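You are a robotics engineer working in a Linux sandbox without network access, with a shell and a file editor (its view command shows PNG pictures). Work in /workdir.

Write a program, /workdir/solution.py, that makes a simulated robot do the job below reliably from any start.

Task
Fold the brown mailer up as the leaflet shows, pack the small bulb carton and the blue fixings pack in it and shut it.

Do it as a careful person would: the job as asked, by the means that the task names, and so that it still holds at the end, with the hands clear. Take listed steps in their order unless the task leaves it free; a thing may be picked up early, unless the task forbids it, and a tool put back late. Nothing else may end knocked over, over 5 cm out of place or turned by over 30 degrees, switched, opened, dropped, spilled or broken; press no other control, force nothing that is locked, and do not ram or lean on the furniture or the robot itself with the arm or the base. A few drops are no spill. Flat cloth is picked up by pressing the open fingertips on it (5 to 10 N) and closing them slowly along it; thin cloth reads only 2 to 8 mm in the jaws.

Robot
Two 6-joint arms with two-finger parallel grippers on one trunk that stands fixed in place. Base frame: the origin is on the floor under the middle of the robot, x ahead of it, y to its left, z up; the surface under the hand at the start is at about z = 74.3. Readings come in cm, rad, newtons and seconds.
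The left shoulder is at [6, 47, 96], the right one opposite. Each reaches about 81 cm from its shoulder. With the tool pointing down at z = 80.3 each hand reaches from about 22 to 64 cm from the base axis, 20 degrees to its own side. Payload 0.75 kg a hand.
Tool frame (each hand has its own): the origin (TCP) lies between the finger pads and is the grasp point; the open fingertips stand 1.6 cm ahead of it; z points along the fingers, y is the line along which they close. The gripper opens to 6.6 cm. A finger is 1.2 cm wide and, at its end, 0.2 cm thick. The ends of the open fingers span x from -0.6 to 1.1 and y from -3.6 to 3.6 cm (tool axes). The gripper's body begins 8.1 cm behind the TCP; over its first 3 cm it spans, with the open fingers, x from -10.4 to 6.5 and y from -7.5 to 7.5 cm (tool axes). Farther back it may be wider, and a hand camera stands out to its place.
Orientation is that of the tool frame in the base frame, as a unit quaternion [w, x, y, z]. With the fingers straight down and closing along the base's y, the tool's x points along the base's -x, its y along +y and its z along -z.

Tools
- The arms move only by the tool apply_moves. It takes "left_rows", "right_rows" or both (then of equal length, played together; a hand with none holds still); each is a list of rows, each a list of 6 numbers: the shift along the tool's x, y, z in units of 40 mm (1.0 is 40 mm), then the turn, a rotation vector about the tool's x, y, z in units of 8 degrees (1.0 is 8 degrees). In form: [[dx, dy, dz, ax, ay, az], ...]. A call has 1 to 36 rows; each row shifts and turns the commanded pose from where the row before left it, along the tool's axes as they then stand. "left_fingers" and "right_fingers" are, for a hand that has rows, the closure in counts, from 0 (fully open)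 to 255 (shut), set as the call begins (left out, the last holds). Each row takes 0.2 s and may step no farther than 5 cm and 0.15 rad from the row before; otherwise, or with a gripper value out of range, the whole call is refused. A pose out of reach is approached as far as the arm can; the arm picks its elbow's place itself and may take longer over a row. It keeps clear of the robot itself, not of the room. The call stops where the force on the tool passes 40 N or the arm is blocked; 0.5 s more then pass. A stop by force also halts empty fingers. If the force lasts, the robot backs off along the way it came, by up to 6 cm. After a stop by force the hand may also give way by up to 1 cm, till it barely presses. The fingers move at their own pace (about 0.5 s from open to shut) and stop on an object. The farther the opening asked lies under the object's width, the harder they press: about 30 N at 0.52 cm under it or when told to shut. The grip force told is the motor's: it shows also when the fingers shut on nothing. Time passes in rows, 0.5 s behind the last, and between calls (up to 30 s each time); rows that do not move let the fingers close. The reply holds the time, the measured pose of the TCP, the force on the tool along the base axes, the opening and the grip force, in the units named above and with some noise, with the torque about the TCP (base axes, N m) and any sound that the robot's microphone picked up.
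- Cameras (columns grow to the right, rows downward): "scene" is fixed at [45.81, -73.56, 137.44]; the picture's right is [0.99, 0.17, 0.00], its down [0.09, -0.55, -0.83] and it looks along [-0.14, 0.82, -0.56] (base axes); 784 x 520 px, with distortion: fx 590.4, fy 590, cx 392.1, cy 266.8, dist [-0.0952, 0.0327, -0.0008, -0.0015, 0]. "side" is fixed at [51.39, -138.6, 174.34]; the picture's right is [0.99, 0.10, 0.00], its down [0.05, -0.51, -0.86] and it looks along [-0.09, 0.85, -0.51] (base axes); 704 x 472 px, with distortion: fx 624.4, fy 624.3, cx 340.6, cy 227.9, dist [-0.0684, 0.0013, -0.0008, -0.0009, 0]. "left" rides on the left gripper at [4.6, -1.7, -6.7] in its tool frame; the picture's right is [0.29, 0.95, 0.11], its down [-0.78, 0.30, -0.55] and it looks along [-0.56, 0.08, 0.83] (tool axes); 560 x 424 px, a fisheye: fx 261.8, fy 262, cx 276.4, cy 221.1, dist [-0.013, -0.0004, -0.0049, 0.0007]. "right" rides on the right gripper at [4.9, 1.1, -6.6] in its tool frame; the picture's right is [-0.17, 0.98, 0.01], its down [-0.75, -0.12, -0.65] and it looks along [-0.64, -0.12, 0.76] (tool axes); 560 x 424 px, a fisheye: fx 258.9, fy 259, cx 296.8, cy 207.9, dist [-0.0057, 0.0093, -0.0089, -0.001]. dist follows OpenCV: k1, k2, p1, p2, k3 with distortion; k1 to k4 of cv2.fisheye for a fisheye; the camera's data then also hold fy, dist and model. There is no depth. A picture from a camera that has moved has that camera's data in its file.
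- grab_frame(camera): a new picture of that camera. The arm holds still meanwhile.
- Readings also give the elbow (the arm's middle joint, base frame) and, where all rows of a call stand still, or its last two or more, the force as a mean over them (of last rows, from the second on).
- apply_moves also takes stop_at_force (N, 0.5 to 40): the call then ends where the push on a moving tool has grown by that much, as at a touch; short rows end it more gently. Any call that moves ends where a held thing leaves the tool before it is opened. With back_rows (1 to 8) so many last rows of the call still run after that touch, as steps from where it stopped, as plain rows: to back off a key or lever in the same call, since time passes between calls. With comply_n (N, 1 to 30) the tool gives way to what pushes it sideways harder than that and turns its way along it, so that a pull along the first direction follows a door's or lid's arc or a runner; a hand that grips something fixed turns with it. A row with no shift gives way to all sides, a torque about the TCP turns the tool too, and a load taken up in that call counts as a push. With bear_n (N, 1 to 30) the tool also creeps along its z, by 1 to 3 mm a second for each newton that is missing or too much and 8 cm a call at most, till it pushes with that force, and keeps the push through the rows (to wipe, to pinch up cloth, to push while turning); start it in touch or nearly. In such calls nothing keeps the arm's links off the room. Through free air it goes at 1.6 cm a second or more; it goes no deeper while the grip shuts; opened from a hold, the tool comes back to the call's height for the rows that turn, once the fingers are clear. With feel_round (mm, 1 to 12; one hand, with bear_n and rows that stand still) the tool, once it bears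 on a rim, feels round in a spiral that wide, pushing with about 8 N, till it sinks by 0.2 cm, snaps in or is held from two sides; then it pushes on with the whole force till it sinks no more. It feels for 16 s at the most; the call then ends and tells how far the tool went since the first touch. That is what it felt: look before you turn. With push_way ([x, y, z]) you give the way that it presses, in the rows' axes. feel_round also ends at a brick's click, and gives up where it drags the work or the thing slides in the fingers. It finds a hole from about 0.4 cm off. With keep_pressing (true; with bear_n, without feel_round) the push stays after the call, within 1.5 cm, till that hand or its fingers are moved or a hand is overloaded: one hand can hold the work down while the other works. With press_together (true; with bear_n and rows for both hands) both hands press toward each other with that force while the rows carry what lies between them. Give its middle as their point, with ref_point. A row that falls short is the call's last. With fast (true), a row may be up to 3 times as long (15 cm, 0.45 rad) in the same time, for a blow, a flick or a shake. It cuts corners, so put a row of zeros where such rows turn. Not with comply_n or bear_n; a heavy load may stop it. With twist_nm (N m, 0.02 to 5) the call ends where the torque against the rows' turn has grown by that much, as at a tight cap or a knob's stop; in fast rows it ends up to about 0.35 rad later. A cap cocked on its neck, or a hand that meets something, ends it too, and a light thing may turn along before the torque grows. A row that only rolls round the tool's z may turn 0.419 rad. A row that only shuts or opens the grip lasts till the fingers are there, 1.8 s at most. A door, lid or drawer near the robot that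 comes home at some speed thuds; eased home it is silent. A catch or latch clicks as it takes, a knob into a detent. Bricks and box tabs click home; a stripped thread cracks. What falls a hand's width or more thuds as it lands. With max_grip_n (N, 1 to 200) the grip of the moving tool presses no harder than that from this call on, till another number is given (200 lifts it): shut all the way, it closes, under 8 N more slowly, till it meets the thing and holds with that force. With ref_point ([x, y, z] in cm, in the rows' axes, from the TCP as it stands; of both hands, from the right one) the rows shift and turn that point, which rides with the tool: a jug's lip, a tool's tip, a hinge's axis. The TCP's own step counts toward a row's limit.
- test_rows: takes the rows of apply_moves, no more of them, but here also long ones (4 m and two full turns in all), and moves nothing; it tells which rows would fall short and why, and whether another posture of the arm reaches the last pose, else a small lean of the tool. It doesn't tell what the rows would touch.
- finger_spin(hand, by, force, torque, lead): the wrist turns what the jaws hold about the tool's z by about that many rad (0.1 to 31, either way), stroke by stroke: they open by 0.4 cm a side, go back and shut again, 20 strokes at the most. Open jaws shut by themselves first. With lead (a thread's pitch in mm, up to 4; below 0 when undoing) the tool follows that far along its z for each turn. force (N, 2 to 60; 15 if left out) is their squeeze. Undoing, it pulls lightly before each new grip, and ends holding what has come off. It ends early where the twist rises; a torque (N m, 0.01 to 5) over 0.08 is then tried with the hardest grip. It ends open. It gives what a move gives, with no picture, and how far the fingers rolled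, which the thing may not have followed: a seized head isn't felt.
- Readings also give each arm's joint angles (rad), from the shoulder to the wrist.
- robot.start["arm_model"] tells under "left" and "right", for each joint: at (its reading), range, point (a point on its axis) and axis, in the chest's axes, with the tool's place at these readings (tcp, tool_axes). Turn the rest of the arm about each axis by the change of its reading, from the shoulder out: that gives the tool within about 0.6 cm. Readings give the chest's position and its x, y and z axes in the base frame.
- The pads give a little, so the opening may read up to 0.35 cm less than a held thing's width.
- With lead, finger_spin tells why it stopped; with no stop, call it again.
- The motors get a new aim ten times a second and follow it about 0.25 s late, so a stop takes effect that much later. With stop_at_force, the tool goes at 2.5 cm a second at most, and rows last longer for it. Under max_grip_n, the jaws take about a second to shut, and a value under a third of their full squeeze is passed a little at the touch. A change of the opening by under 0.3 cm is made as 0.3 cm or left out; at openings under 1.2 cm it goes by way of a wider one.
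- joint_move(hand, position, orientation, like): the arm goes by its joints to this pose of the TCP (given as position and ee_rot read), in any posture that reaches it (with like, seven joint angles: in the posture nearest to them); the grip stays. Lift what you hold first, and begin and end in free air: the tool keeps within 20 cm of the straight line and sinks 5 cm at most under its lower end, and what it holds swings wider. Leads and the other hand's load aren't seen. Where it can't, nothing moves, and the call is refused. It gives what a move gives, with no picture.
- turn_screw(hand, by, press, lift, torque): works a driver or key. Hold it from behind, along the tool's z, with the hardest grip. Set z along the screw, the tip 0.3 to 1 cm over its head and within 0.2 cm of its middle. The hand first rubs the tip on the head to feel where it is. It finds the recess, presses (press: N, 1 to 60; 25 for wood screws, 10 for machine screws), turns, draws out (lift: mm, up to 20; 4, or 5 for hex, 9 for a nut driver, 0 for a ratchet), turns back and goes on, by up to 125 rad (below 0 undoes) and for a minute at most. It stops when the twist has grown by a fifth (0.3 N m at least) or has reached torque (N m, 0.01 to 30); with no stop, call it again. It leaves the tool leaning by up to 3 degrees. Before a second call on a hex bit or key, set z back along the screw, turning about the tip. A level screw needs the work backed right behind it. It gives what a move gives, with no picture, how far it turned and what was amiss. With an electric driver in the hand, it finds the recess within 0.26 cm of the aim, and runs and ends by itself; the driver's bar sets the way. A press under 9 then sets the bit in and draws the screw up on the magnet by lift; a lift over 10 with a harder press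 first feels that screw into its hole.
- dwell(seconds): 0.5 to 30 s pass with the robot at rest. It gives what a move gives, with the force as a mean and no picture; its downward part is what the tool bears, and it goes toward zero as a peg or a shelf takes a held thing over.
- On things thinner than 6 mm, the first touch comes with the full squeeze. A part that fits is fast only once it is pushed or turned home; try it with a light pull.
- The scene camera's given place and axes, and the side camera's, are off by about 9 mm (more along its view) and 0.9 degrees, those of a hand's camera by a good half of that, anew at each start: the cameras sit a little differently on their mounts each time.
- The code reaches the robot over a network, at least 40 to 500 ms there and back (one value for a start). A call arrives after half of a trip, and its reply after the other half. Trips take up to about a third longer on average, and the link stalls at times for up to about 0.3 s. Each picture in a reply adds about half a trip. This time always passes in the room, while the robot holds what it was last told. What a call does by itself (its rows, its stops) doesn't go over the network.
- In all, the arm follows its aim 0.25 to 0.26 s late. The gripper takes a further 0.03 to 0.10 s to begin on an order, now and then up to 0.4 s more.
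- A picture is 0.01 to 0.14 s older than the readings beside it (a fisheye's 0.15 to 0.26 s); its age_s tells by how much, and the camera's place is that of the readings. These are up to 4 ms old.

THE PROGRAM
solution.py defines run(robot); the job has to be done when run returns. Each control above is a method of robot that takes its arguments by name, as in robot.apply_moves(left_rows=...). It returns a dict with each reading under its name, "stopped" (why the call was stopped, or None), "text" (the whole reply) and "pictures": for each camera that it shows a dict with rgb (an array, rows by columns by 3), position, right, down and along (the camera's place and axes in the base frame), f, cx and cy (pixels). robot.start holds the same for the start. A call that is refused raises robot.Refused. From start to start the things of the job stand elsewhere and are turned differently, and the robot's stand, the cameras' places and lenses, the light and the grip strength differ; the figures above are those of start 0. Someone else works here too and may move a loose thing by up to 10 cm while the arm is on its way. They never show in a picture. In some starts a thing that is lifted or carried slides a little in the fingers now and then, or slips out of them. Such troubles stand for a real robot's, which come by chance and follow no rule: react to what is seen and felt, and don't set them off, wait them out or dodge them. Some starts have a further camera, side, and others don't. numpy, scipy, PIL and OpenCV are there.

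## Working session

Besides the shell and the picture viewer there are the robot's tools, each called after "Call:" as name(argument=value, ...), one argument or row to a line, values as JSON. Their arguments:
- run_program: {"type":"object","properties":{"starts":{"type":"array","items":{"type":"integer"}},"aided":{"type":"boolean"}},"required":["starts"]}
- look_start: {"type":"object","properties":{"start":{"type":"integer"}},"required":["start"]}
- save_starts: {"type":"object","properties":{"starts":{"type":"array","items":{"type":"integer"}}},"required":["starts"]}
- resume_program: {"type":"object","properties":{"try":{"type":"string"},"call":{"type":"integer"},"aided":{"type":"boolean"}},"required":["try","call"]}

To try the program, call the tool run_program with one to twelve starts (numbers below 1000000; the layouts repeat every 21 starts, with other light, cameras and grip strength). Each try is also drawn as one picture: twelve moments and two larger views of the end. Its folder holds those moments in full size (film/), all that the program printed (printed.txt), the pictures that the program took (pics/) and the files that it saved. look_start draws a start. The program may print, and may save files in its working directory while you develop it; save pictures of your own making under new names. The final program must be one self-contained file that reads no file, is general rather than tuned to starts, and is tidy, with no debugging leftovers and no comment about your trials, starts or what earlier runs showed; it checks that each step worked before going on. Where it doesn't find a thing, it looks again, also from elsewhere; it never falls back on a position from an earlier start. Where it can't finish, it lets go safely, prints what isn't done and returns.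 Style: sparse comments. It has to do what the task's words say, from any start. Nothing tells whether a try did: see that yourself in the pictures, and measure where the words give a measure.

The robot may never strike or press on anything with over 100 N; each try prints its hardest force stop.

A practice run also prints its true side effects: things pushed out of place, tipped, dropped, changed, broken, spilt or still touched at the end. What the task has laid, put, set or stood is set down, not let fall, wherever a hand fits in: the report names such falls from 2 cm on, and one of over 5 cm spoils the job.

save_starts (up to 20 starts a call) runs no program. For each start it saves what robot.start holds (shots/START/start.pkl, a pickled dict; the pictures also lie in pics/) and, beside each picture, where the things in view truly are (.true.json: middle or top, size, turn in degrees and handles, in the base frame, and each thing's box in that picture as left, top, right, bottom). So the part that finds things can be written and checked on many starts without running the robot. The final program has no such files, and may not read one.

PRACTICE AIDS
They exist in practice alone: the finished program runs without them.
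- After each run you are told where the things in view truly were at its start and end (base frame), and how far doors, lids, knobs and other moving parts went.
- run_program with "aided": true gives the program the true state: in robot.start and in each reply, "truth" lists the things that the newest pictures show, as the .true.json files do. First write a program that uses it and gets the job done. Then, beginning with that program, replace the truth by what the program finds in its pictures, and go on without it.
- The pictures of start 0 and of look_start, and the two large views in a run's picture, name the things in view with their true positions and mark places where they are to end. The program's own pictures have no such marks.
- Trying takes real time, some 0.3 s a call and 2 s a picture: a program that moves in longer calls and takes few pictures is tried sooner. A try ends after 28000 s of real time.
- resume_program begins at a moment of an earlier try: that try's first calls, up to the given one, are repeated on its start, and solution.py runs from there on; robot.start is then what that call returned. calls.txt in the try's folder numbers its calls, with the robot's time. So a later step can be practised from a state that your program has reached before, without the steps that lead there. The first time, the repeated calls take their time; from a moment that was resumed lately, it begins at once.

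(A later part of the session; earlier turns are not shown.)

```bash
cd /workdir && ls . src dev && cat src/00_base.py src/10_arm.py
```

```text
.:
dev
pics
runs
shots
solution.py
src
start0
tmp

dev:
__pycache__
base.py
build
cal1.py
cal2.py
clear.py
dry
dry.py
exp.py
fing.py
h.py
head.txt
kin.py
lib.py
mk
model.py
o
pick_cal.py
show.py
t_cal.py
util.py

src:
00_base.py
10_arm.py
20_model.py
30_vision.py
40_rig.py
50_job.py
"""Fold the brown mailer, pack the bulb carton and the fixings pack, and shut it.

Lengths are in cm. The mailer's frame has its origin on the table under the middle of the
base, u towards the lid, v to the left. A hand's pose is that of the point between its
fingertips. Moves are written for the right side and mirrored for the left.
"""
import cv2
import numpy as np
from scipy.ndimage import map_coordinates
from scipy.optimize import least_squares
from scipy.spatial.transform import Rotation

X, Y, Z = np.eye(3)
SIDE = {"left": 1.0, "right": -1.0}
OTHER = {"left": "right", "right": "left"}
MIRROR = np.diag([1.0, -1.0, 1.0, 1.0])
rad, deg = np.radians, np.degrees


class Stuck(Exception):
    """A step that could not be done."""


def unit(v):
    v = np.asarray(v, float)
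    return v / np.maximum(np.linalg.norm(v, axis=-1, keepdims=True), 1e-12)


def rotation(w):
    return cv2.Rodrigues(np.asarray(w, float))[0]


def turn_between(A, B):
    return Rotation.from_matrix(A[:3, :3].T @ B[:3, :3]).as_rotvec()


def pose(R=None, p=(0, 0, 0)):
    T = np.eye(4)
    if R is not None:
        T[:3, :3] = R
    T[:3, 3] = p
    return T


def shifted(T, by):
    return pose(T[:3, :3], T[:3, 3] + by)


def inv(T):
    return pose(T[:3, :3].T, -T[:3, :3].T @ T[:3, 3])


def apply(T, points):
    return np.asarray(points, float) @ T[:3, :3].T + T[:3, 3]


def about(point, axis, angle):
    R = rotation(np.asarray(axis, float) * angle)
    return pose(R, np.asarray(point, float) - R @ point)


def flat_pose(x, y, z, yaw):
    return pose(rotation(Z * yaw), (x, y, z))


def blend(A, B, t):
    return pose(A[:3, :3] @ rotation(t * turn_between(A, B)), (1 - t) * A[:3, 3] + t * B[:3, 3])


def axes_from(z, x):
    z = unit(z)
    x = unit(np.asarray(x, float) - np.dot(x, z) * z)
    return np.array([x, np.cross(z, x), z]).T


def tool(lean_u, lean_v, heading):
    """Axes of a tool that points down, its x at a heading, then tipped towards +u and +v."""
    h = rad(heading)
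    return rotation(rad([lean_v, -lean_u, 0])) @ axes_from(-Z, (np.cos(h), np.sin(h), 0))


def sided(hand, T):
    return T if hand == "right" else MIRROR @ T @ MIRROR
# Arms

UPPER_ARM, FOREARM, CRANK = 30.59, 30.0, 0.1956
TIP = np.array([0.36, 0.0, 1.6])
WRIST_TO_TIP = TIP + 20.0 * Z
JOINT_STIFFNESS = np.array([62.0, 240.0, 250.0, 100.0, 140.0, 12.0])
WIDE = 6.6
PLATFORM = np.array([(-40, 17), (-70, 70), (79.3, 83.3)], float)
BODY = np.array([[(-3.2, 1.6), (-7.5, 7.5), (-10.5, -7.2)],
                 [(-11, -3), (-2.3, 2.3), (-13.5, -8.5)],
                 [(2, 6.6), (-1.5, 3.2), (-9.3, -6.2)],
                 [(-3, 2.5), (-2.5, 2.5), (-23, -10)]]) - TIP[:, None]


def shoulder(hand):
    return np.array([6.0, 47.0 * SIDE[hand], 96.0])


def chain(hand, q):
    """Hand pose, joint axes and points on those axes."""
    m = -SIDE[hand]
    R0 = rotation(Z * m * q[0])
    elbow = shoulder(hand) + R0 @ rotation(Y * (q[1] + CRANK)) @ Z * UPPER_ARM
    R1 = R0 @ rotation(Y * (q[1] + q[2]))
    wrist = elbow + R1[:, 2] * FOREARM
    R2 = R1 @ rotation(Z * m * q[3])
    R = R2 @ rotation(Y * q[4]) @ rotation(Z * m * q[5])
    axes = np.array([m * Z, R0[:, 1], R0[:, 1], m * R1[:, 2], R2[:, 1], m * R[:, 2]])
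    points = np.array([shoulder(hand), shoulder(hand), elbow, wrist, wrist, wrist])
    return pose(R, wrist + R @ WRIST_TO_TIP), axes, points


def joints(hand, T):
    w = apply(T, -WRIST_TO_TIP) - shoulder(hand)
    d = np.clip(np.linalg.norm(w), 5.0, UPPER_ARM + FOREARM - 1e-3)
    waist = np.arctan2(w[1], w[0])
    lean = np.arctan2(np.hypot(w[0], w[1]), w[2])
    excess = UPPER_ARM ** 2 - FOREARM ** 2
    upper = lean - np.arccos((d * d + excess) / (2 * UPPER_ARM * d)) - CRANK
    fore = lean + np.arccos((d * d - excess) / (2 * FOREARM * d))
    R = (rotation(Z * waist) @ rotation(Y * fore)).T @ T[:3, :3]
    m = -SIDE[hand]
    return np.array([m * waist, upper, fore - upper, m * np.arctan2(R[1, 2], R[0, 2]),
                     np.arccos(np.clip(R[2, 2], -1, 1)), m * np.arctan2(R[2, 1], -R[2, 0])])


def joint_room(q):
    """Least distance in rad from a joint's end, a straight elbow or a straight wrist."""
    return min(1.15 - q[1], q[2] - 0.55, 2.75 - q[2], 2.9 - abs(q[3]), q[4] - 0.2, 2.0 - q[4],
               2.92 - abs(q[5]))


def finger_section(back):
    """Extent (x from, x to, y from, y to) of a finger, so far behind its tip."""
    return (np.interp(back, [0, 3, 6.6], [-0.5, -1.55, -3.4]),
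            np.interp(back, [0, 3, 4.7, 6.6], [0.5, 1.1, 1.45, 2.0]),
            np.interp(back, [0, 3, 8.8], [0, 0.28, 1.1]),
            np.interp(back, [0, 3, 5, 6.7], [0.2, 1.45, 2.2, 2.6]))


def finger_points(opening, pitch=0.5):
    back = np.arange(0, 8.8, pitch)
    x0, x1, y0, y1 = finger_section(back)
    return np.vstack([np.c_[x, s * (opening / 2 + y), -back]
                      for s in (1, -1) for x in (x0, x1) for y in (y0, y1)])


def box_points(box):
    grid = np.stack(np.meshgrid(*[np.linspace(a, b, int((b - a) / 2) + 2) for a, b in box]), -1)
    grid = grid.reshape(-1, 3)
    return grid[((grid == box[:, 0]) | (grid == box[:, 1])).sum(1) >= 2]


BODY_POINTS = np.vstack([box_points(box) for box in BODY])


def hand_points(hand, T, opening):
    return apply(T, np.vstack([BODY_POINTS * [1, -SIDE[hand], 1], finger_points(opening, 1.5)]))


def outside(excess):
    return np.linalg.norm(np.maximum(excess, 0), axis=-1) + np.minimum(excess.max(-1), 0)


def box_distance(points, box):
    return outside(np.maximum(box[..., 0] - points, points - box[..., 1]))


def body_distance(hand, T, points):
    local = apply(inv(T), points) * [1, -SIDE[hand], 1]
    return box_distance(local[:, None], BODY).min()


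def finger_distance(T, opening, points):
    x, y, z = apply(inv(T), points).T
    y = np.abs(y) - opening / 2
    x0, x1, y0, y1 = finger_section(-z)
    return outside(np.c_[np.maximum(x0 - x, x - x1) * 0.95, np.maximum(y0 - y, (y - y1) * 0.92),
                         np.maximum(z, -z - 8.8)]).min()


class Arm:
    """One arm: its calibration, and the rows that make its soft joints follow a path."""

    def __init__(self, hand, reply):
        self.hand = hand
        self.offset = np.zeros(6)
        self.drag = np.zeros(6)
        self.read(reply)
        self.width = self.opening
        self.mount = None
        self.resync()

    def read(self, reply):
        self.q = np.delete(np.asarray(reply[self.hand + "_joint angles"], float), 2)
        self.opening = reply[self.hand + "_opening"]
        self.felt = np.asarray(reply[self.hand + "_contact_force"], float)

    @property
    def pose(self):
        return chain(self.hand, self.q + self.offset)[0]

    def resync(self):
        self.goal, self.push = self.pose, np.zeros(3)
        self.sent = self.command(self.goal, self.push)

    def command(self, T, push):
        """The TCP pose to ask for so that the hand rests at T and pushes with that force."""
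        q = joints(self.hand, T)
        _, axes, points = chain(self.hand, q)
        reach = 0.6 * np.sin(q[1] + 0.2) + 0.4 * np.sin(q[1] + q[2]) - 0.75
        sag = np.array([0, 17 + 28 * reach, 6, 0, 0, 0]) / 1000
        friction = np.array([2, 13 + 12 * reach, 7.5, 3, 4, 3]) / 1000
        strain = np.cross(axes, T[:3, 3] - points) @ push / 100 / JOINT_STIFFNESS
        aim = q - self.offset - sag + self.drag * friction + strain
        return chain(self.hand, aim)[0] @ pose(None, -TIP)

    def row(self, T, push):
        moved = joints(self.hand, T) - joints(self.hand, self.goal)
        self.drag = np.clip(self.drag + moved / 0.005, -1, 1)
        self.goal, self.push = T, push
        aim = self.command(T, push)
        shift, turn = apply(inv(self.sent), aim[:3, 3]), turn_between(self.sent, aim)
        part = 1 / max(1.0, np.linalg.norm(shift) / 4.9, np.linalg.norm(turn) / 0.148)
        self.sent = self.sent @ pose(rotation(turn * part), shift * part)
        return [float(v) for v in np.r_[shift / 4, turn / rad(8)] * part]
```

```bash
cd /workdir && cat src/20_model.py src/30_vision.py
```

```text
# The mailer

CARD = 0.3


def blank_panels():
    """name: (parent, point on the crease, crease axis, outline), as the blank lies flat."""
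    def both(half):
        return half + [(u, -v) for u, v in half[::-1]]

    notch = [(-11.15 + 0.95 * np.sin(a), 0.95 * np.cos(a)) for a in rad([0, 35, 70])]
    tuck = [(26.83, 5.4), (26.7, 6.3), (26.1, 7.2), (25, 7.6), (21.71, 7.75)]
    ear = [(5.65, 8.99), (10.95, 8.99), (10.8, 11.3), (9.3, 13.75), (6.1, 13.75), (5.65, 13.2)]
    wing = [(11.4, 8.2), (20.85, 8.2), (19.25, 12.92), (15.85, 12.92), (13.9, 11.7), (13, 11.05),
            (12.1, 10), (11.55, 9)]
    outer = [(-5.55, 9.33), (5.55, 9.33), (5.55, 15.14), (-5.55, 15.14)]
    top = [(-5.15, 15.14), (5.15, 15.14), (5.15, 15.82), (-5.15, 15.82)]
    inner = [(-5.15, 15.82), (5.15, 15.82), (4.87, 21.25), (-4.87, 21.25)]
    panels = {
        "base": (None, None, None, both([(5.4, 9.33), (-5.4, 9.33)])),
        "front": ("base", (-5.4, 0), Y, both([(-5.4, 8.99), (-11.15, 8.99)] + notch)),
        "back": ("base", (5.4, 0), -Y, both([(11.22, 8.99), (5.4, 8.99)])),
        "lid": ("back", (11.22, 0), -Y, both([(21.71, 8.2), (11.22, 8.2)])),
        "tuck": ("lid", (21.71, 0), -Y, both(tuck)),
    }
    for side, s in SIDE.items():
        for name, parent, outline in (
                ("back ear", "back", ear), ("front ear", "front", [(-u, v) for u, v in ear[::-1]]),
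                ("wing", "lid", wing), ("outer", "base", outer),
                ("top", side + " outer", top), ("inner", side + " top", inner)):
            crease = (0, s * min(v for _, v in outline))
            panels[f"{side} {name}"] = (parent, crease, s * X, [(u, s * v) for u, v in outline][::int(s)])
    return panels


PANELS = blank_panels()
CREASES = list(PANELS)[1:]
OUTLINES = {name: np.array(panel[3], float) for name, panel in PANELS.items()}


def fold(angles):
    """Pose of each panel in the mailer's frame, for crease angles in degrees."""
    frames = {"base": np.eye(4)}
    for name in CREASES:
        parent, point, axis, _ = PANELS[name]
        frames[name] = frames[parent] @ about([*point, CARD / 2], axis, rad(angles.get(name, 0.0)))
    return frames


def depth_in(name, point):
    return cv2.pointPolygonTest(OUTLINES[name].astype(np.float32), (float(point[0]), float(point[1])), True)


def rim(name, pitch):
    """Points along a panel's outline, and the outward directions there."""
    points, normals = [], []
    for a, b in zip(OUTLINES[name], np.roll(OUTLINES[name], -1, 0)):
        count = int(np.linalg.norm(b - a) / pitch + 0.5)
        along = unit(b - a)
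        points += [[*(a + (b - a) * (k + 0.5) / count), CARD / 2] for k in range(count)]
        normals += [[along[1], -along[0], 0]] * count
    return np.array(points), np.array(normals)


def face(name, pitch):
    low, high = OUTLINES[name].min(0), OUTLINES[name].max(0)
    us, vs = [np.linspace(a, b, int((b - a) / pitch) + 3)[1:-1] for a, b in zip(low, high)]
    return np.array([(u, v, CARD / 2) for u in us for v in vs if depth_in(name, (u, v)) > 0.2])


SURFACE = {name: np.vstack([np.c_[outline, np.full(len(outline), CARD / 2)], rim(name, 0.8)[0], face(name, 1.6)])
           for name, outline in OUTLINES.items()}


def card_points(angles, skip=()):
    frames = fold(angles)
    return np.vstack([apply(frames[name], SURFACE[name]) for name in PANELS if name not in skip])
# Seeing

class Picture:
    def __init__(self, data):
        self.rgb = cv2.GaussianBlur(np.asarray(data["rgb"], np.float32), (0, 0), 0.7) + 4
        self.tint = np.log(self.rgb[..., 0] / self.rgb[..., 1])
        self.light = self.rgb.max(2)
        u, _, vt = np.linalg.svd(np.array([data["right"], data["down"], data["along"]], float).T)
        self.T = pose(u @ vt, data["position"])
        self.f = np.array([data["f"], data.get("fy", data["f"])], float)
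        self.c = np.array([data["cx"], data["cy"]], float)
        self.k = np.asarray(data["dist"], float)
        self.q = None

    def pixels(self, local):
        r = np.maximum(np.hypot(local[..., 0], local[..., 1]), 1e-9)
        t = np.arctan2(r, local[..., 2])
        s, k = np.minimum(t * t, 1.7), self.k
        t = t * (1 + s * (k[0] + s * (k[1] + s * (k[2] + s * k[3]))))
        return local[..., :2] * (t / r)[..., None] * self.f + self.c

    def project(self, points, T=None):
        return self.pixels(apply(inv(self.T if T is None else T), points))


def sample(image, px):
    return map_coordinates(image, [px[..., 1], px[..., 0]], order=1, cval=0)


def nudged(T, x):
    return T @ pose(rotation(x[:3]), x[3:])


def crossing(profiles):
    """Where each profile passes from its first value to its last, in samples."""
    left = (profiles - profiles[:, -1:]) / (profiles[:, :1] - profiles[:, -1:] + 1e-6)
    return np.clip(left, 0, 1).sum(1) - 0.5


def search_lines(picture, T, points, along, reach):
    px = picture.project(points, T)
    d = picture.project(points + 0.02 * along, T) - px
    normals = unit(np.c_[-d[:, 1], d[:, 0]])
    steps = np.arange(-reach - 4, reach + 4.1, 0.5)
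    return px[:, None] + normals[:, None] * steps[None, :, None], normals, steps


def best_steps(lines, normals, values, score, least):
    """Sub-pixel place of the best scoring step on each search line."""
    k, i = score.argmax(1), np.arange(len(score))
    fine = 0.5 * crossing(values[i[:, None], k[:, None] + np.arange(3, 14)])
    return lines[i, k + 3] + normals * fine[:, None], normals, score[i, k] > least


def finger_edges(picture, T, points, along, reach):
    lines, normals, _ = search_lines(picture, T, points, along, reach)
    light = sample(picture.light, lines)
    score = (light[:, 10:-6] - light[:, 6:-10]) / (light[:, 4:-12] + 15)
    return best_steps(lines, normals, light, score, 0.15)


def table_edges(picture, T, points, along, reach):
    """Edges from brown card to green table."""
    lines, normals, steps = search_lines(picture, T, points, along, reach)
    tint, light = sample(picture.tint, lines), sample(picture.light, lines)
    inner, outer = tint[:, :-16], tint[:, 16:]
    ok = (inner > 0.03) & (outer < 0) & (inner - outer > 0.27) & (light[:, :-16] > 60)
    ok &= light[:, 16:] > 0.45 * light[:, :-16]
    score = (tint[:, 6:-10] - tint[:, 10:-6]) * ok * (1 - 0.3 * np.abs(steps[8:-8]) / reach)
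    return best_steps(lines, normals, tint, score, 0.07)


def fit_camera(picture, T, points, along, find_edges, reaches, spread):
    """The camera pose that lays known edges on the picture, its information and its support."""
    x, information, support = np.zeros(6), np.zeros((6, 6)), 0
    for reach in reaches:
        px, normals, ok = find_edges(picture, nudged(T, x), points, along, reach)

        def misfit(y):
            return np.r_[((picture.project(points, nudged(T, y)) - px) * normals).sum(1)[ok], y / spread]

        fit = least_squares(misfit, x, loss="cauchy", f_scale=reach / 4, x_scale=spread, max_nfev=12)
        x, information = fit.x, fit.jac[:-6].T @ fit.jac[:-6]
        support = (np.abs(fit.fun[:-6]) < 1).sum()
    return nudged(T, x), information, support


def finger_outline(opening):
    corners = np.array([(1.11, 1.45, -3), (0.49, 0.18, 0), (0.49, 0, 0), (-0.49, 0, 0), (-1.53, 0.28, -3)])
    points, along = [], []
    for s in (1, -1):
        c = (corners + Y * opening / 2) * [1, s, 1]
        for a, b, count in ((c[0], c[1], 14), (c[2], c[3], 6), (c[3], c[4], 14)):
            points += [a + (b - a) * t for t in np.linspace(0, 1, count + 2)[1:-1]]
            along += [s * unit(b - a)] * count
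    return np.array(points), np.array(along)


def blank_outline():
    edge = [(p, d) for name in PANELS for p, d in zip(*rim(name, 0.5))
            if all(depth_in(other, p + 0.6 * d) < -0.35 for other in PANELS)
            and not (abs(p[1]) > 21.2 and 1.6 < abs(p[0]) < 4.05)]
    return np.array([p for p, _ in edge]), np.array([d for _, d in edge])


BLANK_EDGE, BLANK_OUT = blank_outline()


def camera_over_blank(picture, T, reaches):
    """The camera's pose in the frame of the flat blank, from a guess at it."""
    facing = ((T[:3, 3] - BLANK_EDGE) * BLANK_OUT).sum(1) > 0
    points = BLANK_EDGE + np.outer(np.where(facing, -0.5, 0.5) * CARD, Z)
    return fit_camera(picture, T, points, np.cross(Z, BLANK_OUT), table_edges, reaches,
                      np.repeat([0.03, 0.7], 3))


def find_blank(pictures, height):
    """Rough pose of the flat blank, by matching its shape to the brown seen on the table."""
    xs, ys = np.arange(-10, 90, 0.5), np.arange(-65, 65, 0.5)
    ground = np.stack([*np.meshgrid(xs, ys, indexing="ij"), np.full((len(xs), len(ys)), height)], -1)
    brown = np.zeros(ground.shape[:2], np.float32)
    for picture in pictures:
        px = picture.project(ground)
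        tint, light = sample(picture.tint, px), sample(picture.light, px)
        brown += (light > 70) * (((tint > 0.07) & (tint < 0.55)) * 1.0 - (tint < -0.05))
    best = (-np.inf, None)
    for yaw in rad(np.arange(-180, 180, 3)):
        shape = np.zeros((129, 129), np.float32)
        for outline in OUTLINES.values():
            corners = (outline @ rotation(Z * yaw)[:2, :2].T)[:, ::-1] * 2 + 64
            cv2.fillPoly(shape, [np.round(corners).astype(np.int32)], 1.0)
        shape = 2 * shape - cv2.dilate(shape, np.ones((13, 13), np.uint8))
        _, score, _, (j, i) = cv2.minMaxLoc(cv2.matchTemplate(brown, shape, cv2.TM_CCORR))
        if score > best[0]:
            best = (score, flat_pose(xs[i + 64], ys[j + 64], height, yaw))
    return best[1]


def calibrate(arms, pictures, M):
    """Joint offsets, camera mounts and the blank's pose, from views of the flat blank."""
    mount_spread = np.repeat([0.006, 0.5], 3)
    given = {hand: arm.mount for hand, arm in arms.items()}

    def weight(information, floor):
        spread = np.linalg.inv(information + 1e-3 * np.eye(6)) * 0.5 + np.diag(np.repeat(floor, 3) ** 2)
        return np.linalg.cholesky(np.linalg.inv(spread)).T

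    def error(seen, T):
        return seen[1] @ np.r_[turn_between(seen[0], T), apply(inv(seen[0]), T[:3, 3])]

    def adopt(x):
        for (hand, arm), part in zip(arms.items(), x[4:].reshape(-1, 12)):
            arm.offset, arm.mount = 0.03 * part[:6], nudged(given[hand], part[6:] * mount_spread)
        return M @ flat_pose(*x[:3], 0.05 * x[3])

    def camera(arm, picture):
        return chain(arm.hand, picture.q + arm.offset)[0] @ arm.mount

    def misfit(x):
        back = inv(adopt(x))
        return np.concatenate([x[4:], *[error(seen, arms[hand].mount) for hand, seen in mounts.items()],
                               *[error(seen, back @ camera(arm, picture)) for arm, picture, seen in views]])

    mounts = {}
    for hand, arm in arms.items():
        fits = [fit_camera(picture, arm.mount, *finger_outline(arm.opening), finger_edges,
                           (30, 20, 10, 5, 3), mount_spread) for picture in pictures[hand]]
        fits = sorted(fits, key=lambda fit: -fit[2])[:5]
        middle = np.median([fit[0][:3, 3] for fit in fits], 0)
        T, information, _ = min(fits, key=lambda fit: np.linalg.norm(fit[0][:3, 3] - middle))
        mounts[hand] = (T, weight(information, [0.004, 0.02]))
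    x, views = np.zeros(4 + 12 * len(arms)), []
    for reaches in ((30, 30, 20, 12, 8, 5, 3), (15, 8, 5, 3), (5, 3)):
        x = least_squares(misfit, x, loss="soft_l1", f_scale=2.0, max_nfev=30).x
        back, views = inv(adopt(x)), []
        for hand, arm in arms.items():
            for picture in pictures[hand]:
                T, information, support = camera_over_blank(picture, back @ camera(arm, picture), reaches)
                if support >= 40:
                    views.append((arm, picture, (T, weight(information, [0.002, 0.05]))))
    fit = least_squares(misfit, x, loss="soft_l1", f_scale=2.0, max_nfev=30)
    found = adopt(fit.x)
    for hand, arm in arms.items():
        for picture in pictures[hand]:
            picture.T = camera(arm, picture)
    enough = all(sum(view[0] is arm for view in views) >= 4 for arm in arms.values())
    return found, enough and np.median(np.abs(fit.fun)) < 2
```

```bash
cd /workdir && cat src/40_rig.py src/50_job.py; cat dev/h.py dev/mk dev/dry dev/o dev/build; cat solution.py
```

```text
# Moving

class Rig:
    """Both arms, what is known of the mailer, and moves that keep clear of it."""

    def __init__(self, robot):
        self.robot = robot
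        self.arms = {hand: Arm(hand, robot.start) for hand in SIDE}
        for hand, arm in self.arms.items():
            arm.mount = inv(arm.pose) @ Picture(robot.start["pictures"][hand]).T
            arm.sent = pose(tool(0, 0, 180), apply(arm.pose, -TIP) + 0.65 * Z)
        self.M = flat_pose(35, 0, 74.3, 0)
        self.angles = dict.fromkeys(CREASES, 0.0)
        self.items = {}
        self.heard = ""

    def note(self, reply):
        for arm in self.arms.values():
            arm.read(reply)
        self.heard += reply["text"]

    def wait(self, seconds):
        self.note(self.robot.dwell(seconds=float(np.clip(seconds, 0.5, 30))))

    def look(self, hand):
        arm = self.arms[hand]
        picture = Picture(self.robot.grab_frame(camera=hand)["pictures"][hand])
        picture.T, picture.q = arm.pose @ arm.mount, arm.q
        return picture

    def play(self, tracks, grip=None, **options):
        """Sends one row for each (pose, push) of the tracks; False if the robot cut them short."""
        for hand, width in (grip or {}).items():
            self.arms[hand].width = width
            options[hand + "_fingers"] = int(round(255 * (1 - np.clip(width / WIDE, 0, 1))))
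        for first in range(0, max(map(len, tracks.values())), 36):
            rows = {hand + "_rows": [self.arms[hand].row(*point) for point in track[first:first + 36]]
                    for hand, track in tracks.items()}
            reply = self.robot.apply_moves(**rows, **options)
            self.note(reply)
            if reply["stopped"] or "out of reach" in reply["text"]:
                for hand in tracks:
                    self.arms[hand].resync()
                return False
        return True

    def move(self, hand, path, push=(0, 0, 0), step=1.0, grip=None, **options):
        """Goes through the poses in straight lines while the push changes evenly to the one given."""
        arm = self.arms[hand]
        poses = [arm.goal]
        for T in np.reshape(path, (-1, 4, 4)):
            last = poses[-1]
            count = int(max(np.linalg.norm(T[:3, 3] - last[:3, 3]) / step,
                            np.linalg.norm(turn_between(last, T)) / 0.1)) + 1
            poses += [blend(last, T, (k + 1) / count) for k in range(count)]
        poses += poses[-1:] * int(np.linalg.norm(np.subtract(push, arm.push)) / 1.5 + 2 - len(poses))
        pushes = np.linspace(arm.push, push, len(poses))
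        return self.play({hand: list(zip(poses, pushes))[1:]}, None if grip is None else {hand: grip}, **options)

    def sweep(self, routes, grip=None):
        """Moves hands along routes of joint angles."""
        tracks = {}
        for hand, route in routes.items():
            route = [joints(hand, self.arms[hand].goal), *route]
            tracks[hand] = []
            for a, b in zip(route, route[1:]):
                way = [chain(hand, q)[0] for q in np.linspace(a, b, 9)]
                pace = max(max(np.linalg.norm(B[:3, 3] - A[:3, 3]) / 3, np.linalg.norm(turn_between(A, B)) / 0.13)
                           for A, B in zip(way, way[1:]))
                count = int(max(8 * pace, np.abs(b - a).max() / 0.2)) + 2
                tracks[hand] += [(chain(hand, q)[0], np.zeros(3)) for q in np.linspace(a, b, count)[1:]]
        length = max(map(len, tracks.values())) + 2
        return self.play({hand: track + track[-1:] * (length - len(track)) for hand, track in tracks.items()}, grip)

    def obstacles(self, hand):
        other = self.arms[OTHER[hand]]
        things = [apply(T, box_points(np.c_[-size, size] / 2)) for T, size in self.items.values()]
        return np.vstack([apply(self.M, card_points(self.angles)), *things,
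                          hand_points(other.hand, other.pose, other.opening)])

    def clearance(self, hand, T, opening, obstacles):
        own = hand_points(hand, T, opening)
        return min(body_distance(hand, T, obstacles), finger_distance(T, opening, obstacles),
                   box_distance(own, PLATFORM).min(), own[:, 2].min() - self.M[2, 3],
                   self.back_limit - own[:, 0].max())

    def route(self, hand, T, margin=1.5):
        """A short list of joint angles that leads to T and keeps the hand clear of everything."""
        arm, obstacles = self.arms[hand], self.obstacles(hand)
        start, end = joints(hand, arm.goal), joints(hand, T)
        scale = np.array([55, 50, 35, 15, 22, 10])

        def room(q):
            return self.clearance(hand, chain(hand, q)[0], arm.opening, obstacles)

        ends = [(q, room(q)) for q in (start, end)]

        def free(a, b):
            count = int(np.linalg.norm((b - a) * scale) / 1.2) + 2
            for q in np.linspace(a, b, count)[np.argsort(np.arange(count) % 4, kind="stable")]:
                least = min(margin, *[had - 0.15 + 0.1 * np.linalg.norm((q - e) * scale) for e, had in ends])
                if room(q) < least:
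                    return False
            return True

        if free(start, end):
            return [end]
        random = np.random.default_rng(0)
        trees = [[[start]], [[end]]]
        for attempt in range(1500):
            tree, facing = trees[attempt % 2], trees[1 - attempt % 2]
            branch = tree[random.integers(len(tree))]
            last = chain(hand, branch[-1])[0]
            away = random.uniform(0, 5) * Z - random.uniform(0, 5) * last[:3, 2] + random.normal(0, 2.5, 3)
            q = joints(hand, shifted(last, away))
            q[3:] += random.uniform(0, 0.6) * random.integers(2) * (facing[0][0] - q)[3:]
            if joint_room(q) < min(0, joint_room(branch[-1])) or not free(branch[-1], q):
                continue
            tree.append(branch + [q])
            nearest = min(facing, key=lambda way: np.linalg.norm((way[-1] - q) * scale) - 3 * len(way))
            if free(q, nearest[-1]):
                way = (tree[-1] + nearest[::-1])[::1 if attempt % 2 == 0 else -1]
                for k in range(len(way) - 2, 0, -1):
                    if free(way[k - 1], way[k + 1]):
                        del way[k]
                return way[1:]
        raise Stuck(f"the {hand} hand finds no clear way")

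    def travel(self, hand, T, grip=None):
        if grip is not None and abs(grip - self.arms[hand].width) > 0.05:
            self.move(hand, self.arms[hand].goal, grip=grip)
        if not self.sweep({hand: self.route(hand, T)}):
            raise Stuck(f"the {hand} hand was stopped on its way")

    back_limit = 57.0
# The job

SURVEY = [(36, -22, 22, 0, 0, -170), (47, -14, 11, 10, -10, -30), (28, -19, 11, 30, 15, -50),
          (29, -10, 10, 25, 5, 140), (41, -8, 13, -25, 50, 70), (37, -23, 10, -20, 35, -160),
          (37, -20, 9, -30, 50, -60), (33, -24, 14, 5, 15, -110)]


class Job(Rig):
    def survey(self):
        """Finds the flat blank and calibrates both arms on it."""
        pictures = {hand: [] for hand in SIDE}
        for x, y, z, *attitude in SURVEY:
            q = joints("right", pose(tool(*attitude), (x, y, self.M[2, 3] + z)))
            routes = {}
            for hand, arm in self.arms.items():
                between = chain(hand, (q + joints(hand, arm.goal)) / 2)[0]
                routes[hand] = [joints(hand, shifted(between, (0, 7 * SIDE[hand], 3))), q]
            self.sweep(routes)
            for hand in SIDE:
                pictures[hand].append(self.look(hand))
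        self.M = find_blank(pictures["left"] + pictures["right"], self.M[2, 3])
        self.M, good = calibrate(self.arms, pictures, self.M)
        if not good:
            raise Stuck("the flat mailer was not found")

    def at(self, hand, R, point, lead=(0, 0, 0)):
        """The hand's pose that puts its own point lead at a point of the mailer's frame."""
        return self.M @ sided(hand, pose(R, np.asarray(point, float) - R @ lead))

    def hold(self, hand, R, point, force=8.0, opening=WIDE):
        T = self.at(hand, R, (*point, CARD), (-0.49 * np.sign(R[2, 0]), 0, 0))
        self.travel(hand, shifted(T, 2 * Z), opening)
        self.move(hand, T, step=0.7)
        self.move(hand, T, push=-force * Z)

    def let_go(self, hand):
        T = self.arms[hand].goal
        self.move(hand, shifted(T, 0.2 * Z), step=0.1)
        self.move(hand, shifted(T, 2 * Z))

    def slide(self, hand, goal):
        self.hold(hand, tool(0, 12, -90), (0, -4))
        grasp = inv(self.M) @ self.arms[hand].goal
        self.move(hand, [blend(self.M, goal, t) @ grasp for t in np.linspace(0, 1, 6)[1:]], push=-8 * Z)
        self.let_go(hand)
        self.M = goal
"""Dev harness: logging robot, truth, marks for resume, dry run."""
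import sys,os,pickle,copy,contextlib,glob,time,traceback
sys.path.insert(0,'/workdir/dev')
import util as U
import lib
from lib import *
np.set_printoptions(precision=2,suppress=True,linewidth=200)
NAME={'':'base','front wall':'front','back wall':'back','lid':'lid','tuck flap':'tuck'}
SHORT={'front':'F','back':'B','lid':'L','tuck':'T'}
for s in SIDE:
    for a,b,c in (('front ear','front ear','fe'),('back ear','back ear','be'),('outer wall','outer','o'),('wall top','top','t'),('inner wall','inner','i'),('lid wing','wing','w')):
        NAME[s+' '+a]=s+' '+b; SHORT[s+' '+b]=s[0]+c
def yaw(M): return np.arctan2(M[1,0],M[0,0])
class Spy:
    def __init__(s,robot):
        s.r=robot; s.start=robot.start; s.Refused=robot.Refused; s.n=0; s.log=[]; s.ang=dict.fromkeys(CREASES,0.); s.Mt=None; s.G=np.eye(4); s.T={}; s.marks={}; s.tag=''; s.said={}; s.t=0; s.tilt=0; s.take(robot.start); s.rig=None
    def take(s,r):
        s.t=r.get('time',s.t); fresh={t['name']:t for t in r.get('truth',[])}; s.T.update(fresh)
        s.fresh={NAME[n[13:]]:t for n,t in fresh.items() if n.startswith('brown mailer') and n[13:] in NAME}
        for n,t in s.fresh.items():
            if 'now' in t: s.ang[n]=t['now']
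        F=fold(s.ang); A=[];B=[]
        def known(n): return n=='base' or n in s.fresh and known(PANELS[n][0])
        for k,n in NAME.items():
            if n in s.fresh and known(n): A.append(apply(F[n],[*U.CEN[k],.15])); B.append(s.fresh[n]['centre'])
        if len(A)>2:
            A=np.array(A);B=np.array(B);a=A-A.mean(0);b=B-B.mean(0)
            R=rotation(Z*np.arctan2((a[:,0]*b[:,1]-a[:,1]*b[:,0]).sum(),(a*b)[:,:2].sum())); s.Mt=pose(R,B.mean(0)-R@A.mean(0))
        if 'base' in s.fresh: s.tilt=s.fresh['base'].get('tilt',0)
    def __getattr__(s,name):
        if name.startswith('__'): raise AttributeError
        def call(**k):
            r=getattr(s.r,name)(**k); s.n+=1; s.take(r)
            e=dict(kind=name,n=s.n,tag=s.tag,ang=dict(s.ang),fresh=set(s.fresh),Mt=s.Mt,G=s.G,tilt=s.tilt,state=s.state(),items={k:v for k,v in s.T.items() if k in('small bulb carton','blue fixings pack')})
            if name=='grab_frame': e.update(cam=k['camera'],pic=r['pictures'][k['camera']],kind='pic',M=s.Mt,truth={})
            else:
                e.update(text=r['text'])
                extra=[l for l in r['text'].split('\n') if not l.startswith(('time','left_','right_','chest','left joints','right joints','stop'))]
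                if extra or r.get('stopped'): print('   !',s.n,r.get('stopped'),[x.replace('out of reach, approached as far as the arm can','OOR') for x in extra])
            s.log.append(e); return r
        return call
    def state(s): return copy.deepcopy({k:v for k,v in vars(s.rig).items() if k not in ('robot','heard') and not callable(v)})
    def mark(s,name):
        s.marks[name]=dict(rig=s.state(),spy=copy.deepcopy({k:getattr(s,k) for k in ('n','ang','Mt','G','T')})); print(f'== {name} call {s.n} t{s.t:.0f}')
    def restore(s,run,name):
        m=pickle.load(open(U.rundir(run)+'/marks.pkl','rb'))[name]; vars(s.rig).update(m['rig']); vars(s).update(m['spy'])
        if isinstance(s.r,Fake): s.r.sync()
    def gauge(s):
        if s.Mt is not None: s.G=s.rig.M@inv(s.Mt)
    def sync(s):
        if isinstance(s.r,Fake): return
        z=s.rig.M[2,3]; s.rig.M=s.G@s.Mt; s.rig.M[2,3]=z; s.rig.angles.update(s.ang)
    def pic(s,cam,tag=''):
        s.tag=tag; s.grab_frame(camera=cam); s.tag=''
    def say(s,tag,h=None):
        f=lambda v,k=1:','.join(f'{x:.{k}f}' for x in v); t=f'{s.n} {tag}'
        if h: a=s.rig.arms[h]; t+=f" {h[0]} {f(apply(inv(s.rig.M),a.pose[:3,3]))} lag {f(a.pose[:3,3]-a.goal[:3,3])} F {f(a.felt,0)} g{a.opening:.1f}"
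        if s.Mt is not None:
            D=inv(s.rig.M)@s.G@s.Mt; v=np.r_[D[:3,3],deg(yaw(D))/5]
            if np.abs(v-s.said.get('M',0)).max()>.12 or s.tilt: t+=f' dM {f(D[:3,3])},{deg(yaw(D)):.1f}'+(f' tilt{s.tilt}' if s.tilt else ''); s.said['M']=v
            for n in CREASES:
                if abs(s.ang[n]-s.said.get(n,0))>1: t+=f' {SHORT[n]}={s.ang[n]:.0f}'; s.said[n]=s.ang[n]
        print(t)
class Fake:
    Refused=Exception
    def __init__(s,S): s.start=U.start(S); s.start['truth']=list(U.truth(S).values()); s.t=0
    def sync(s): pass
    def reply(s):
        r=dict(text='time',stopped=None,time=s.t)
        for h,a in s.spy.rig.arms.items(): r.update({h+'_joint angles':np.insert(joints(h,a.goal)-a.offset,2,0),h+'_opening':a.width,h+'_contact_force':[0,0,0]})
        return r
    def grab_frame(s,camera): return dict(pictures={camera:s.start['pictures'].get(camera,s.start['pictures']['scene'])})
    def dwell(s,seconds): s.t+=seconds; return s.reply()
    def apply_moves(s,**k):
        s.t+=.7+.2*len(k.get('left_rows') or k['right_rows']); rig=s.spy.rig; W={}
        for h,Ts in s.rows.items():
            a=rig.arms[h]; o=rig.arms[OTHER[h]]
            for T in Ts:
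                P=hand_points(h,T,a.width); O=hand_points(o.hand,o.goal,o.width)
                for key,v,lim in (('joint',joint_room(joints(h,T)),0),('plat',box_distance(P,PLATFORM).min(),1),('table',apply(T,BODY_POINTS*[1,-SIDE[h],1])[:,2].min()-rig.M[2,3],1),('hands',min(body_distance(h,T,O),body_distance(o.hand,o.goal,P),finger_distance(T,a.width,O)) if len(s.rows)==1 else 9,1.4)):
                    if v<min(lim,W.get(h[0]+key,9)): W[h[0]+key]=round(float(v),2)
        s.rows={}
        if W: print(f'   warn {s.spy.n+1}: {W}')
        return s.reply()
def launch(robot,main,cls=None):
    spy=Spy(robot); rig=spy.rig=(cls or getattr(lib,'Job',Rig))(spy)
    if isinstance(robot,Fake):
        robot.spy=spy; robot.rows={}; row=Arm.row
        def spyrow(a,T,p): robot.rows.setdefault(a.hand,[]).append(T); return row(a,T,p)
        Arm.row=spyrow; spy.dry=True; main(rig,spy); print('calls',spy.n,'time',round(robot.t)); return
    spy.dry=False
    with open('out.txt','w',buffering=1) as f, contextlib.redirect_stdout(f):
        try: main(rig,spy)
        except Exception: print(traceback.format_exc()[-700:])
        finally: pickle.dump(spy.log,open('log.pkl','wb')); pickle.dump(spy.marks,open('marks.pkl','wb'))
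#!/bin/bash
{ echo "import sys; sys.path.insert(0,'/workdir/dev')
from h import *
def run(robot): launch(robot,main)"; cat; } > /workdir/solution.py
/workdir/dev/dry $1
#!/bin/bash
/workdir/dev/build; cd /workdir/tmp; python3 -c "
import sys; sys.path[:0]=['/workdir/dev','/workdir']
import h,solution
h.Spy.say=lambda *a:None
solution.run(h.Fake(${1:-7}))"
#!/bin/bash
cd /workdir
n=$(ls runs | tail -1 | cut -d_ -f1)
for d in runs/${n}_*; do echo "== $d"; cat $d/out.txt | tr -s ' ' | cut -c1-260; done
[ -n "$1" ] && python3 dev/show.py l "$@"
true
#!/bin/bash
cd /workdir; python3 - <<'P'
import glob
open('/workdir/dev/lib.py','w').write('\n\n'.join(open(f).read() for f in sorted(glob.glob('/workdir/src/*.py'))))
P
import sys; sys.path.insert(0,'/workdir/dev')
from h import *
def run(robot): launch(robot,main)
def main(j,s):
    if s.dry:
        lib.calibrate=lambda *a:(s.Mt,True)
    j.survey(); s.gauge(); print(s.G[:3,3],(inv(s.Mt)@j.M)[:3,3],[(a.offset*1000).round() for a in j.arms.values()]); j.wait(.5); s.mark('cal')
    j.slide('left',flat_pose(max(j.M[0,3],31.5),0,j.M[2,3],0)); s.say('slid'); s.pic('left'); s.pic('right'); s.sync(); j.wait(.5); s.mark('slid')
```

Call:
run_program(
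  starts=[6],
  aided=true,
)

```text
start 6: the program ran to its end; ended at 50 s after 34 calls; force stops 0; side effects: none; picture: runs/019_start6/film.png
truly, at the start (base frame, cm): brown mailer middle [36.0, 5.0, 74.0], turned -97.0 degrees; small bulb carton middle [30.2, -29.1, 75.6], turned -107.0 degrees; brown mailer inside top [36.4, 5.0, 74.2], turned -97.0 degrees; blue fixings pack middle [34.4, 39.0, 74.8], turned -94.0 degrees; brown mailer left wall top middle [37.8, 20.4, 74.0], turned to 0.0 degrees (shut 90.0, open 0.0); brown mailer left inner wall middle [38.2, 23.6, 74.0], turned to 0.0 degrees (shut 90.0, open 0.0); brown mailer left outer wall middle [37.4, 17.2, 74.0], turned to -0.0 degrees (shut 90.0, open 0.0); brown mailer left front ear middle [29.2, 17.3, 74.0], turned to -0.0 degrees (shut 90.0, open 0.0); brown mailer left back ear middle [45.4, 15.4, 74.0], turned to 0.0 degrees (shut 90.0, open 0.0); brown mailer front wall middle [27.8, 6.0, 74.0], turned to 0.0 degrees (shut 90.0, open 0.0); brown mailer back wall middle [44.3, 4.1, 74.0], turned to -0.0 degrees (shut 90.0, open 0.0); brown mailer left lid wing middle [53.6, 13.4, 74.0], turned to 0.0 degrees (shut 90.0, open 0.0); brown mailer right front ear middle [26.6, -5.3, 74.0], turned to -0.0 degrees (shut 90.0, open 0.0); brown mailer right outer wall middle [34.6, -7.1, 74.0], turned to -0.0 degrees (shut 90.0, open 0.0); brown mailer right wall top middle [34.2, -10.3, 74.0], turned to 0.0 degrees (shut 90.0, open 0.0); brown mailer right inner wall middle [33.9, -13.5, 74.0], turned to 0.0 degrees (shut 90.0, open 0.0)
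truly, at the end (base frame, cm): brown mailer middle [36.2, 1.9, 74.1], turned -94.0 degrees; small bulb carton middle [30.2, -29.1, 75.6], turned -107.0 degrees; brown mailer inside top [36.6, 1.9, 74.2], turned -94.0 degrees; blue fixings pack middle [34.4, 39.0, 74.8], turned -94.0 degrees; brown mailer front wall middle [28.0, 2.5, 74.1], turned to 0.1 degrees (shut 90.0, open 0.0); brown mailer back wall middle [44.5, 1.2, 74.1], turned to -0.0 degrees (shut 90.0, open 0.0); brown mailer left outer wall middle [37.2, 14.1, 74.1], turned to 0.0 degrees (shut 90.0, open 0.0); brown mailer left front ear middle [29.0, 13.9, 74.1], turned to 0.0 degrees (shut 90.0, open 0.0); brown mailer left back ear middle [45.3, 12.6, 74.1], turned to 0.0 degrees (shut 90.0, open 0.0); brown mailer left wall top middle [37.5, 17.3, 74.1], turned to -0.0 degrees (shut 90.0, open 0.0); brown mailer right outer wall middle [35.3, -10.3, 74.1], turned to 0.0 degrees (shut 90.0, open 0.0); brown mailer right front ear middle [27.2, -8.8, 74.1], turned to 0.0 degrees (shut 90.0, open 0.0); brown mailer right back ear middle [43.5, -10.1, 74.1], turned to 0.0 degrees (shut 90.0, open 0.0); brown mailer lid middle [52.6, 0.6, 74.1], turned to -0.0 degrees (shut 90.0, open 0.0); brown mailer left inner wall middle [37.7, 20.5, 74.1], turned to -0.0 degrees (shut 90.0, open 0.0); brown mailer right inner wall middle [34.8, -16.7, 74.1], turned to -0.0 degrees (shut 90.0, open 0.0)
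truly, parts that move: brown mailer left wall top turns from 90 (shut) to 0 (open) degrees: 0 at the start, 0 to 0 on the way, -0 at the end; brown mailer left inner wall turns from 90 (shut) to 0 (open) degrees: 0 at the start, 0 to 0 on the way, -0 at the end; brown mailer left outer wall turns from 90 (shut) to 0 (open) degrees: -0 at the start, -0 to -0 on the way, 0 at the end; brown mailer left front ear turns from 90 (shut) to 0 (open) degrees: -0 at the start, -0 to -0 on the way, 0 at the end; brown mailer left back ear turns from 90 (shut) to 0 (open) degrees: 0 at the start, 0 to 0 on the way, 0 at the end; brown mailer front wall turns from 90 (shut) to 0 (open) degrees: 0 at the start, 0 to 0.1 on the way, 0.1 at the end; brown mailer back wall turns from 90 (shut) to 0 (open) degrees: -0 at the start, -0 to -0 on the way, -0 at the end; brown mailer left lid wing turns from 90 (shut) to 0 (open) degrees: 0 at the start, 0 to 0 on the way, 0 at the end
```

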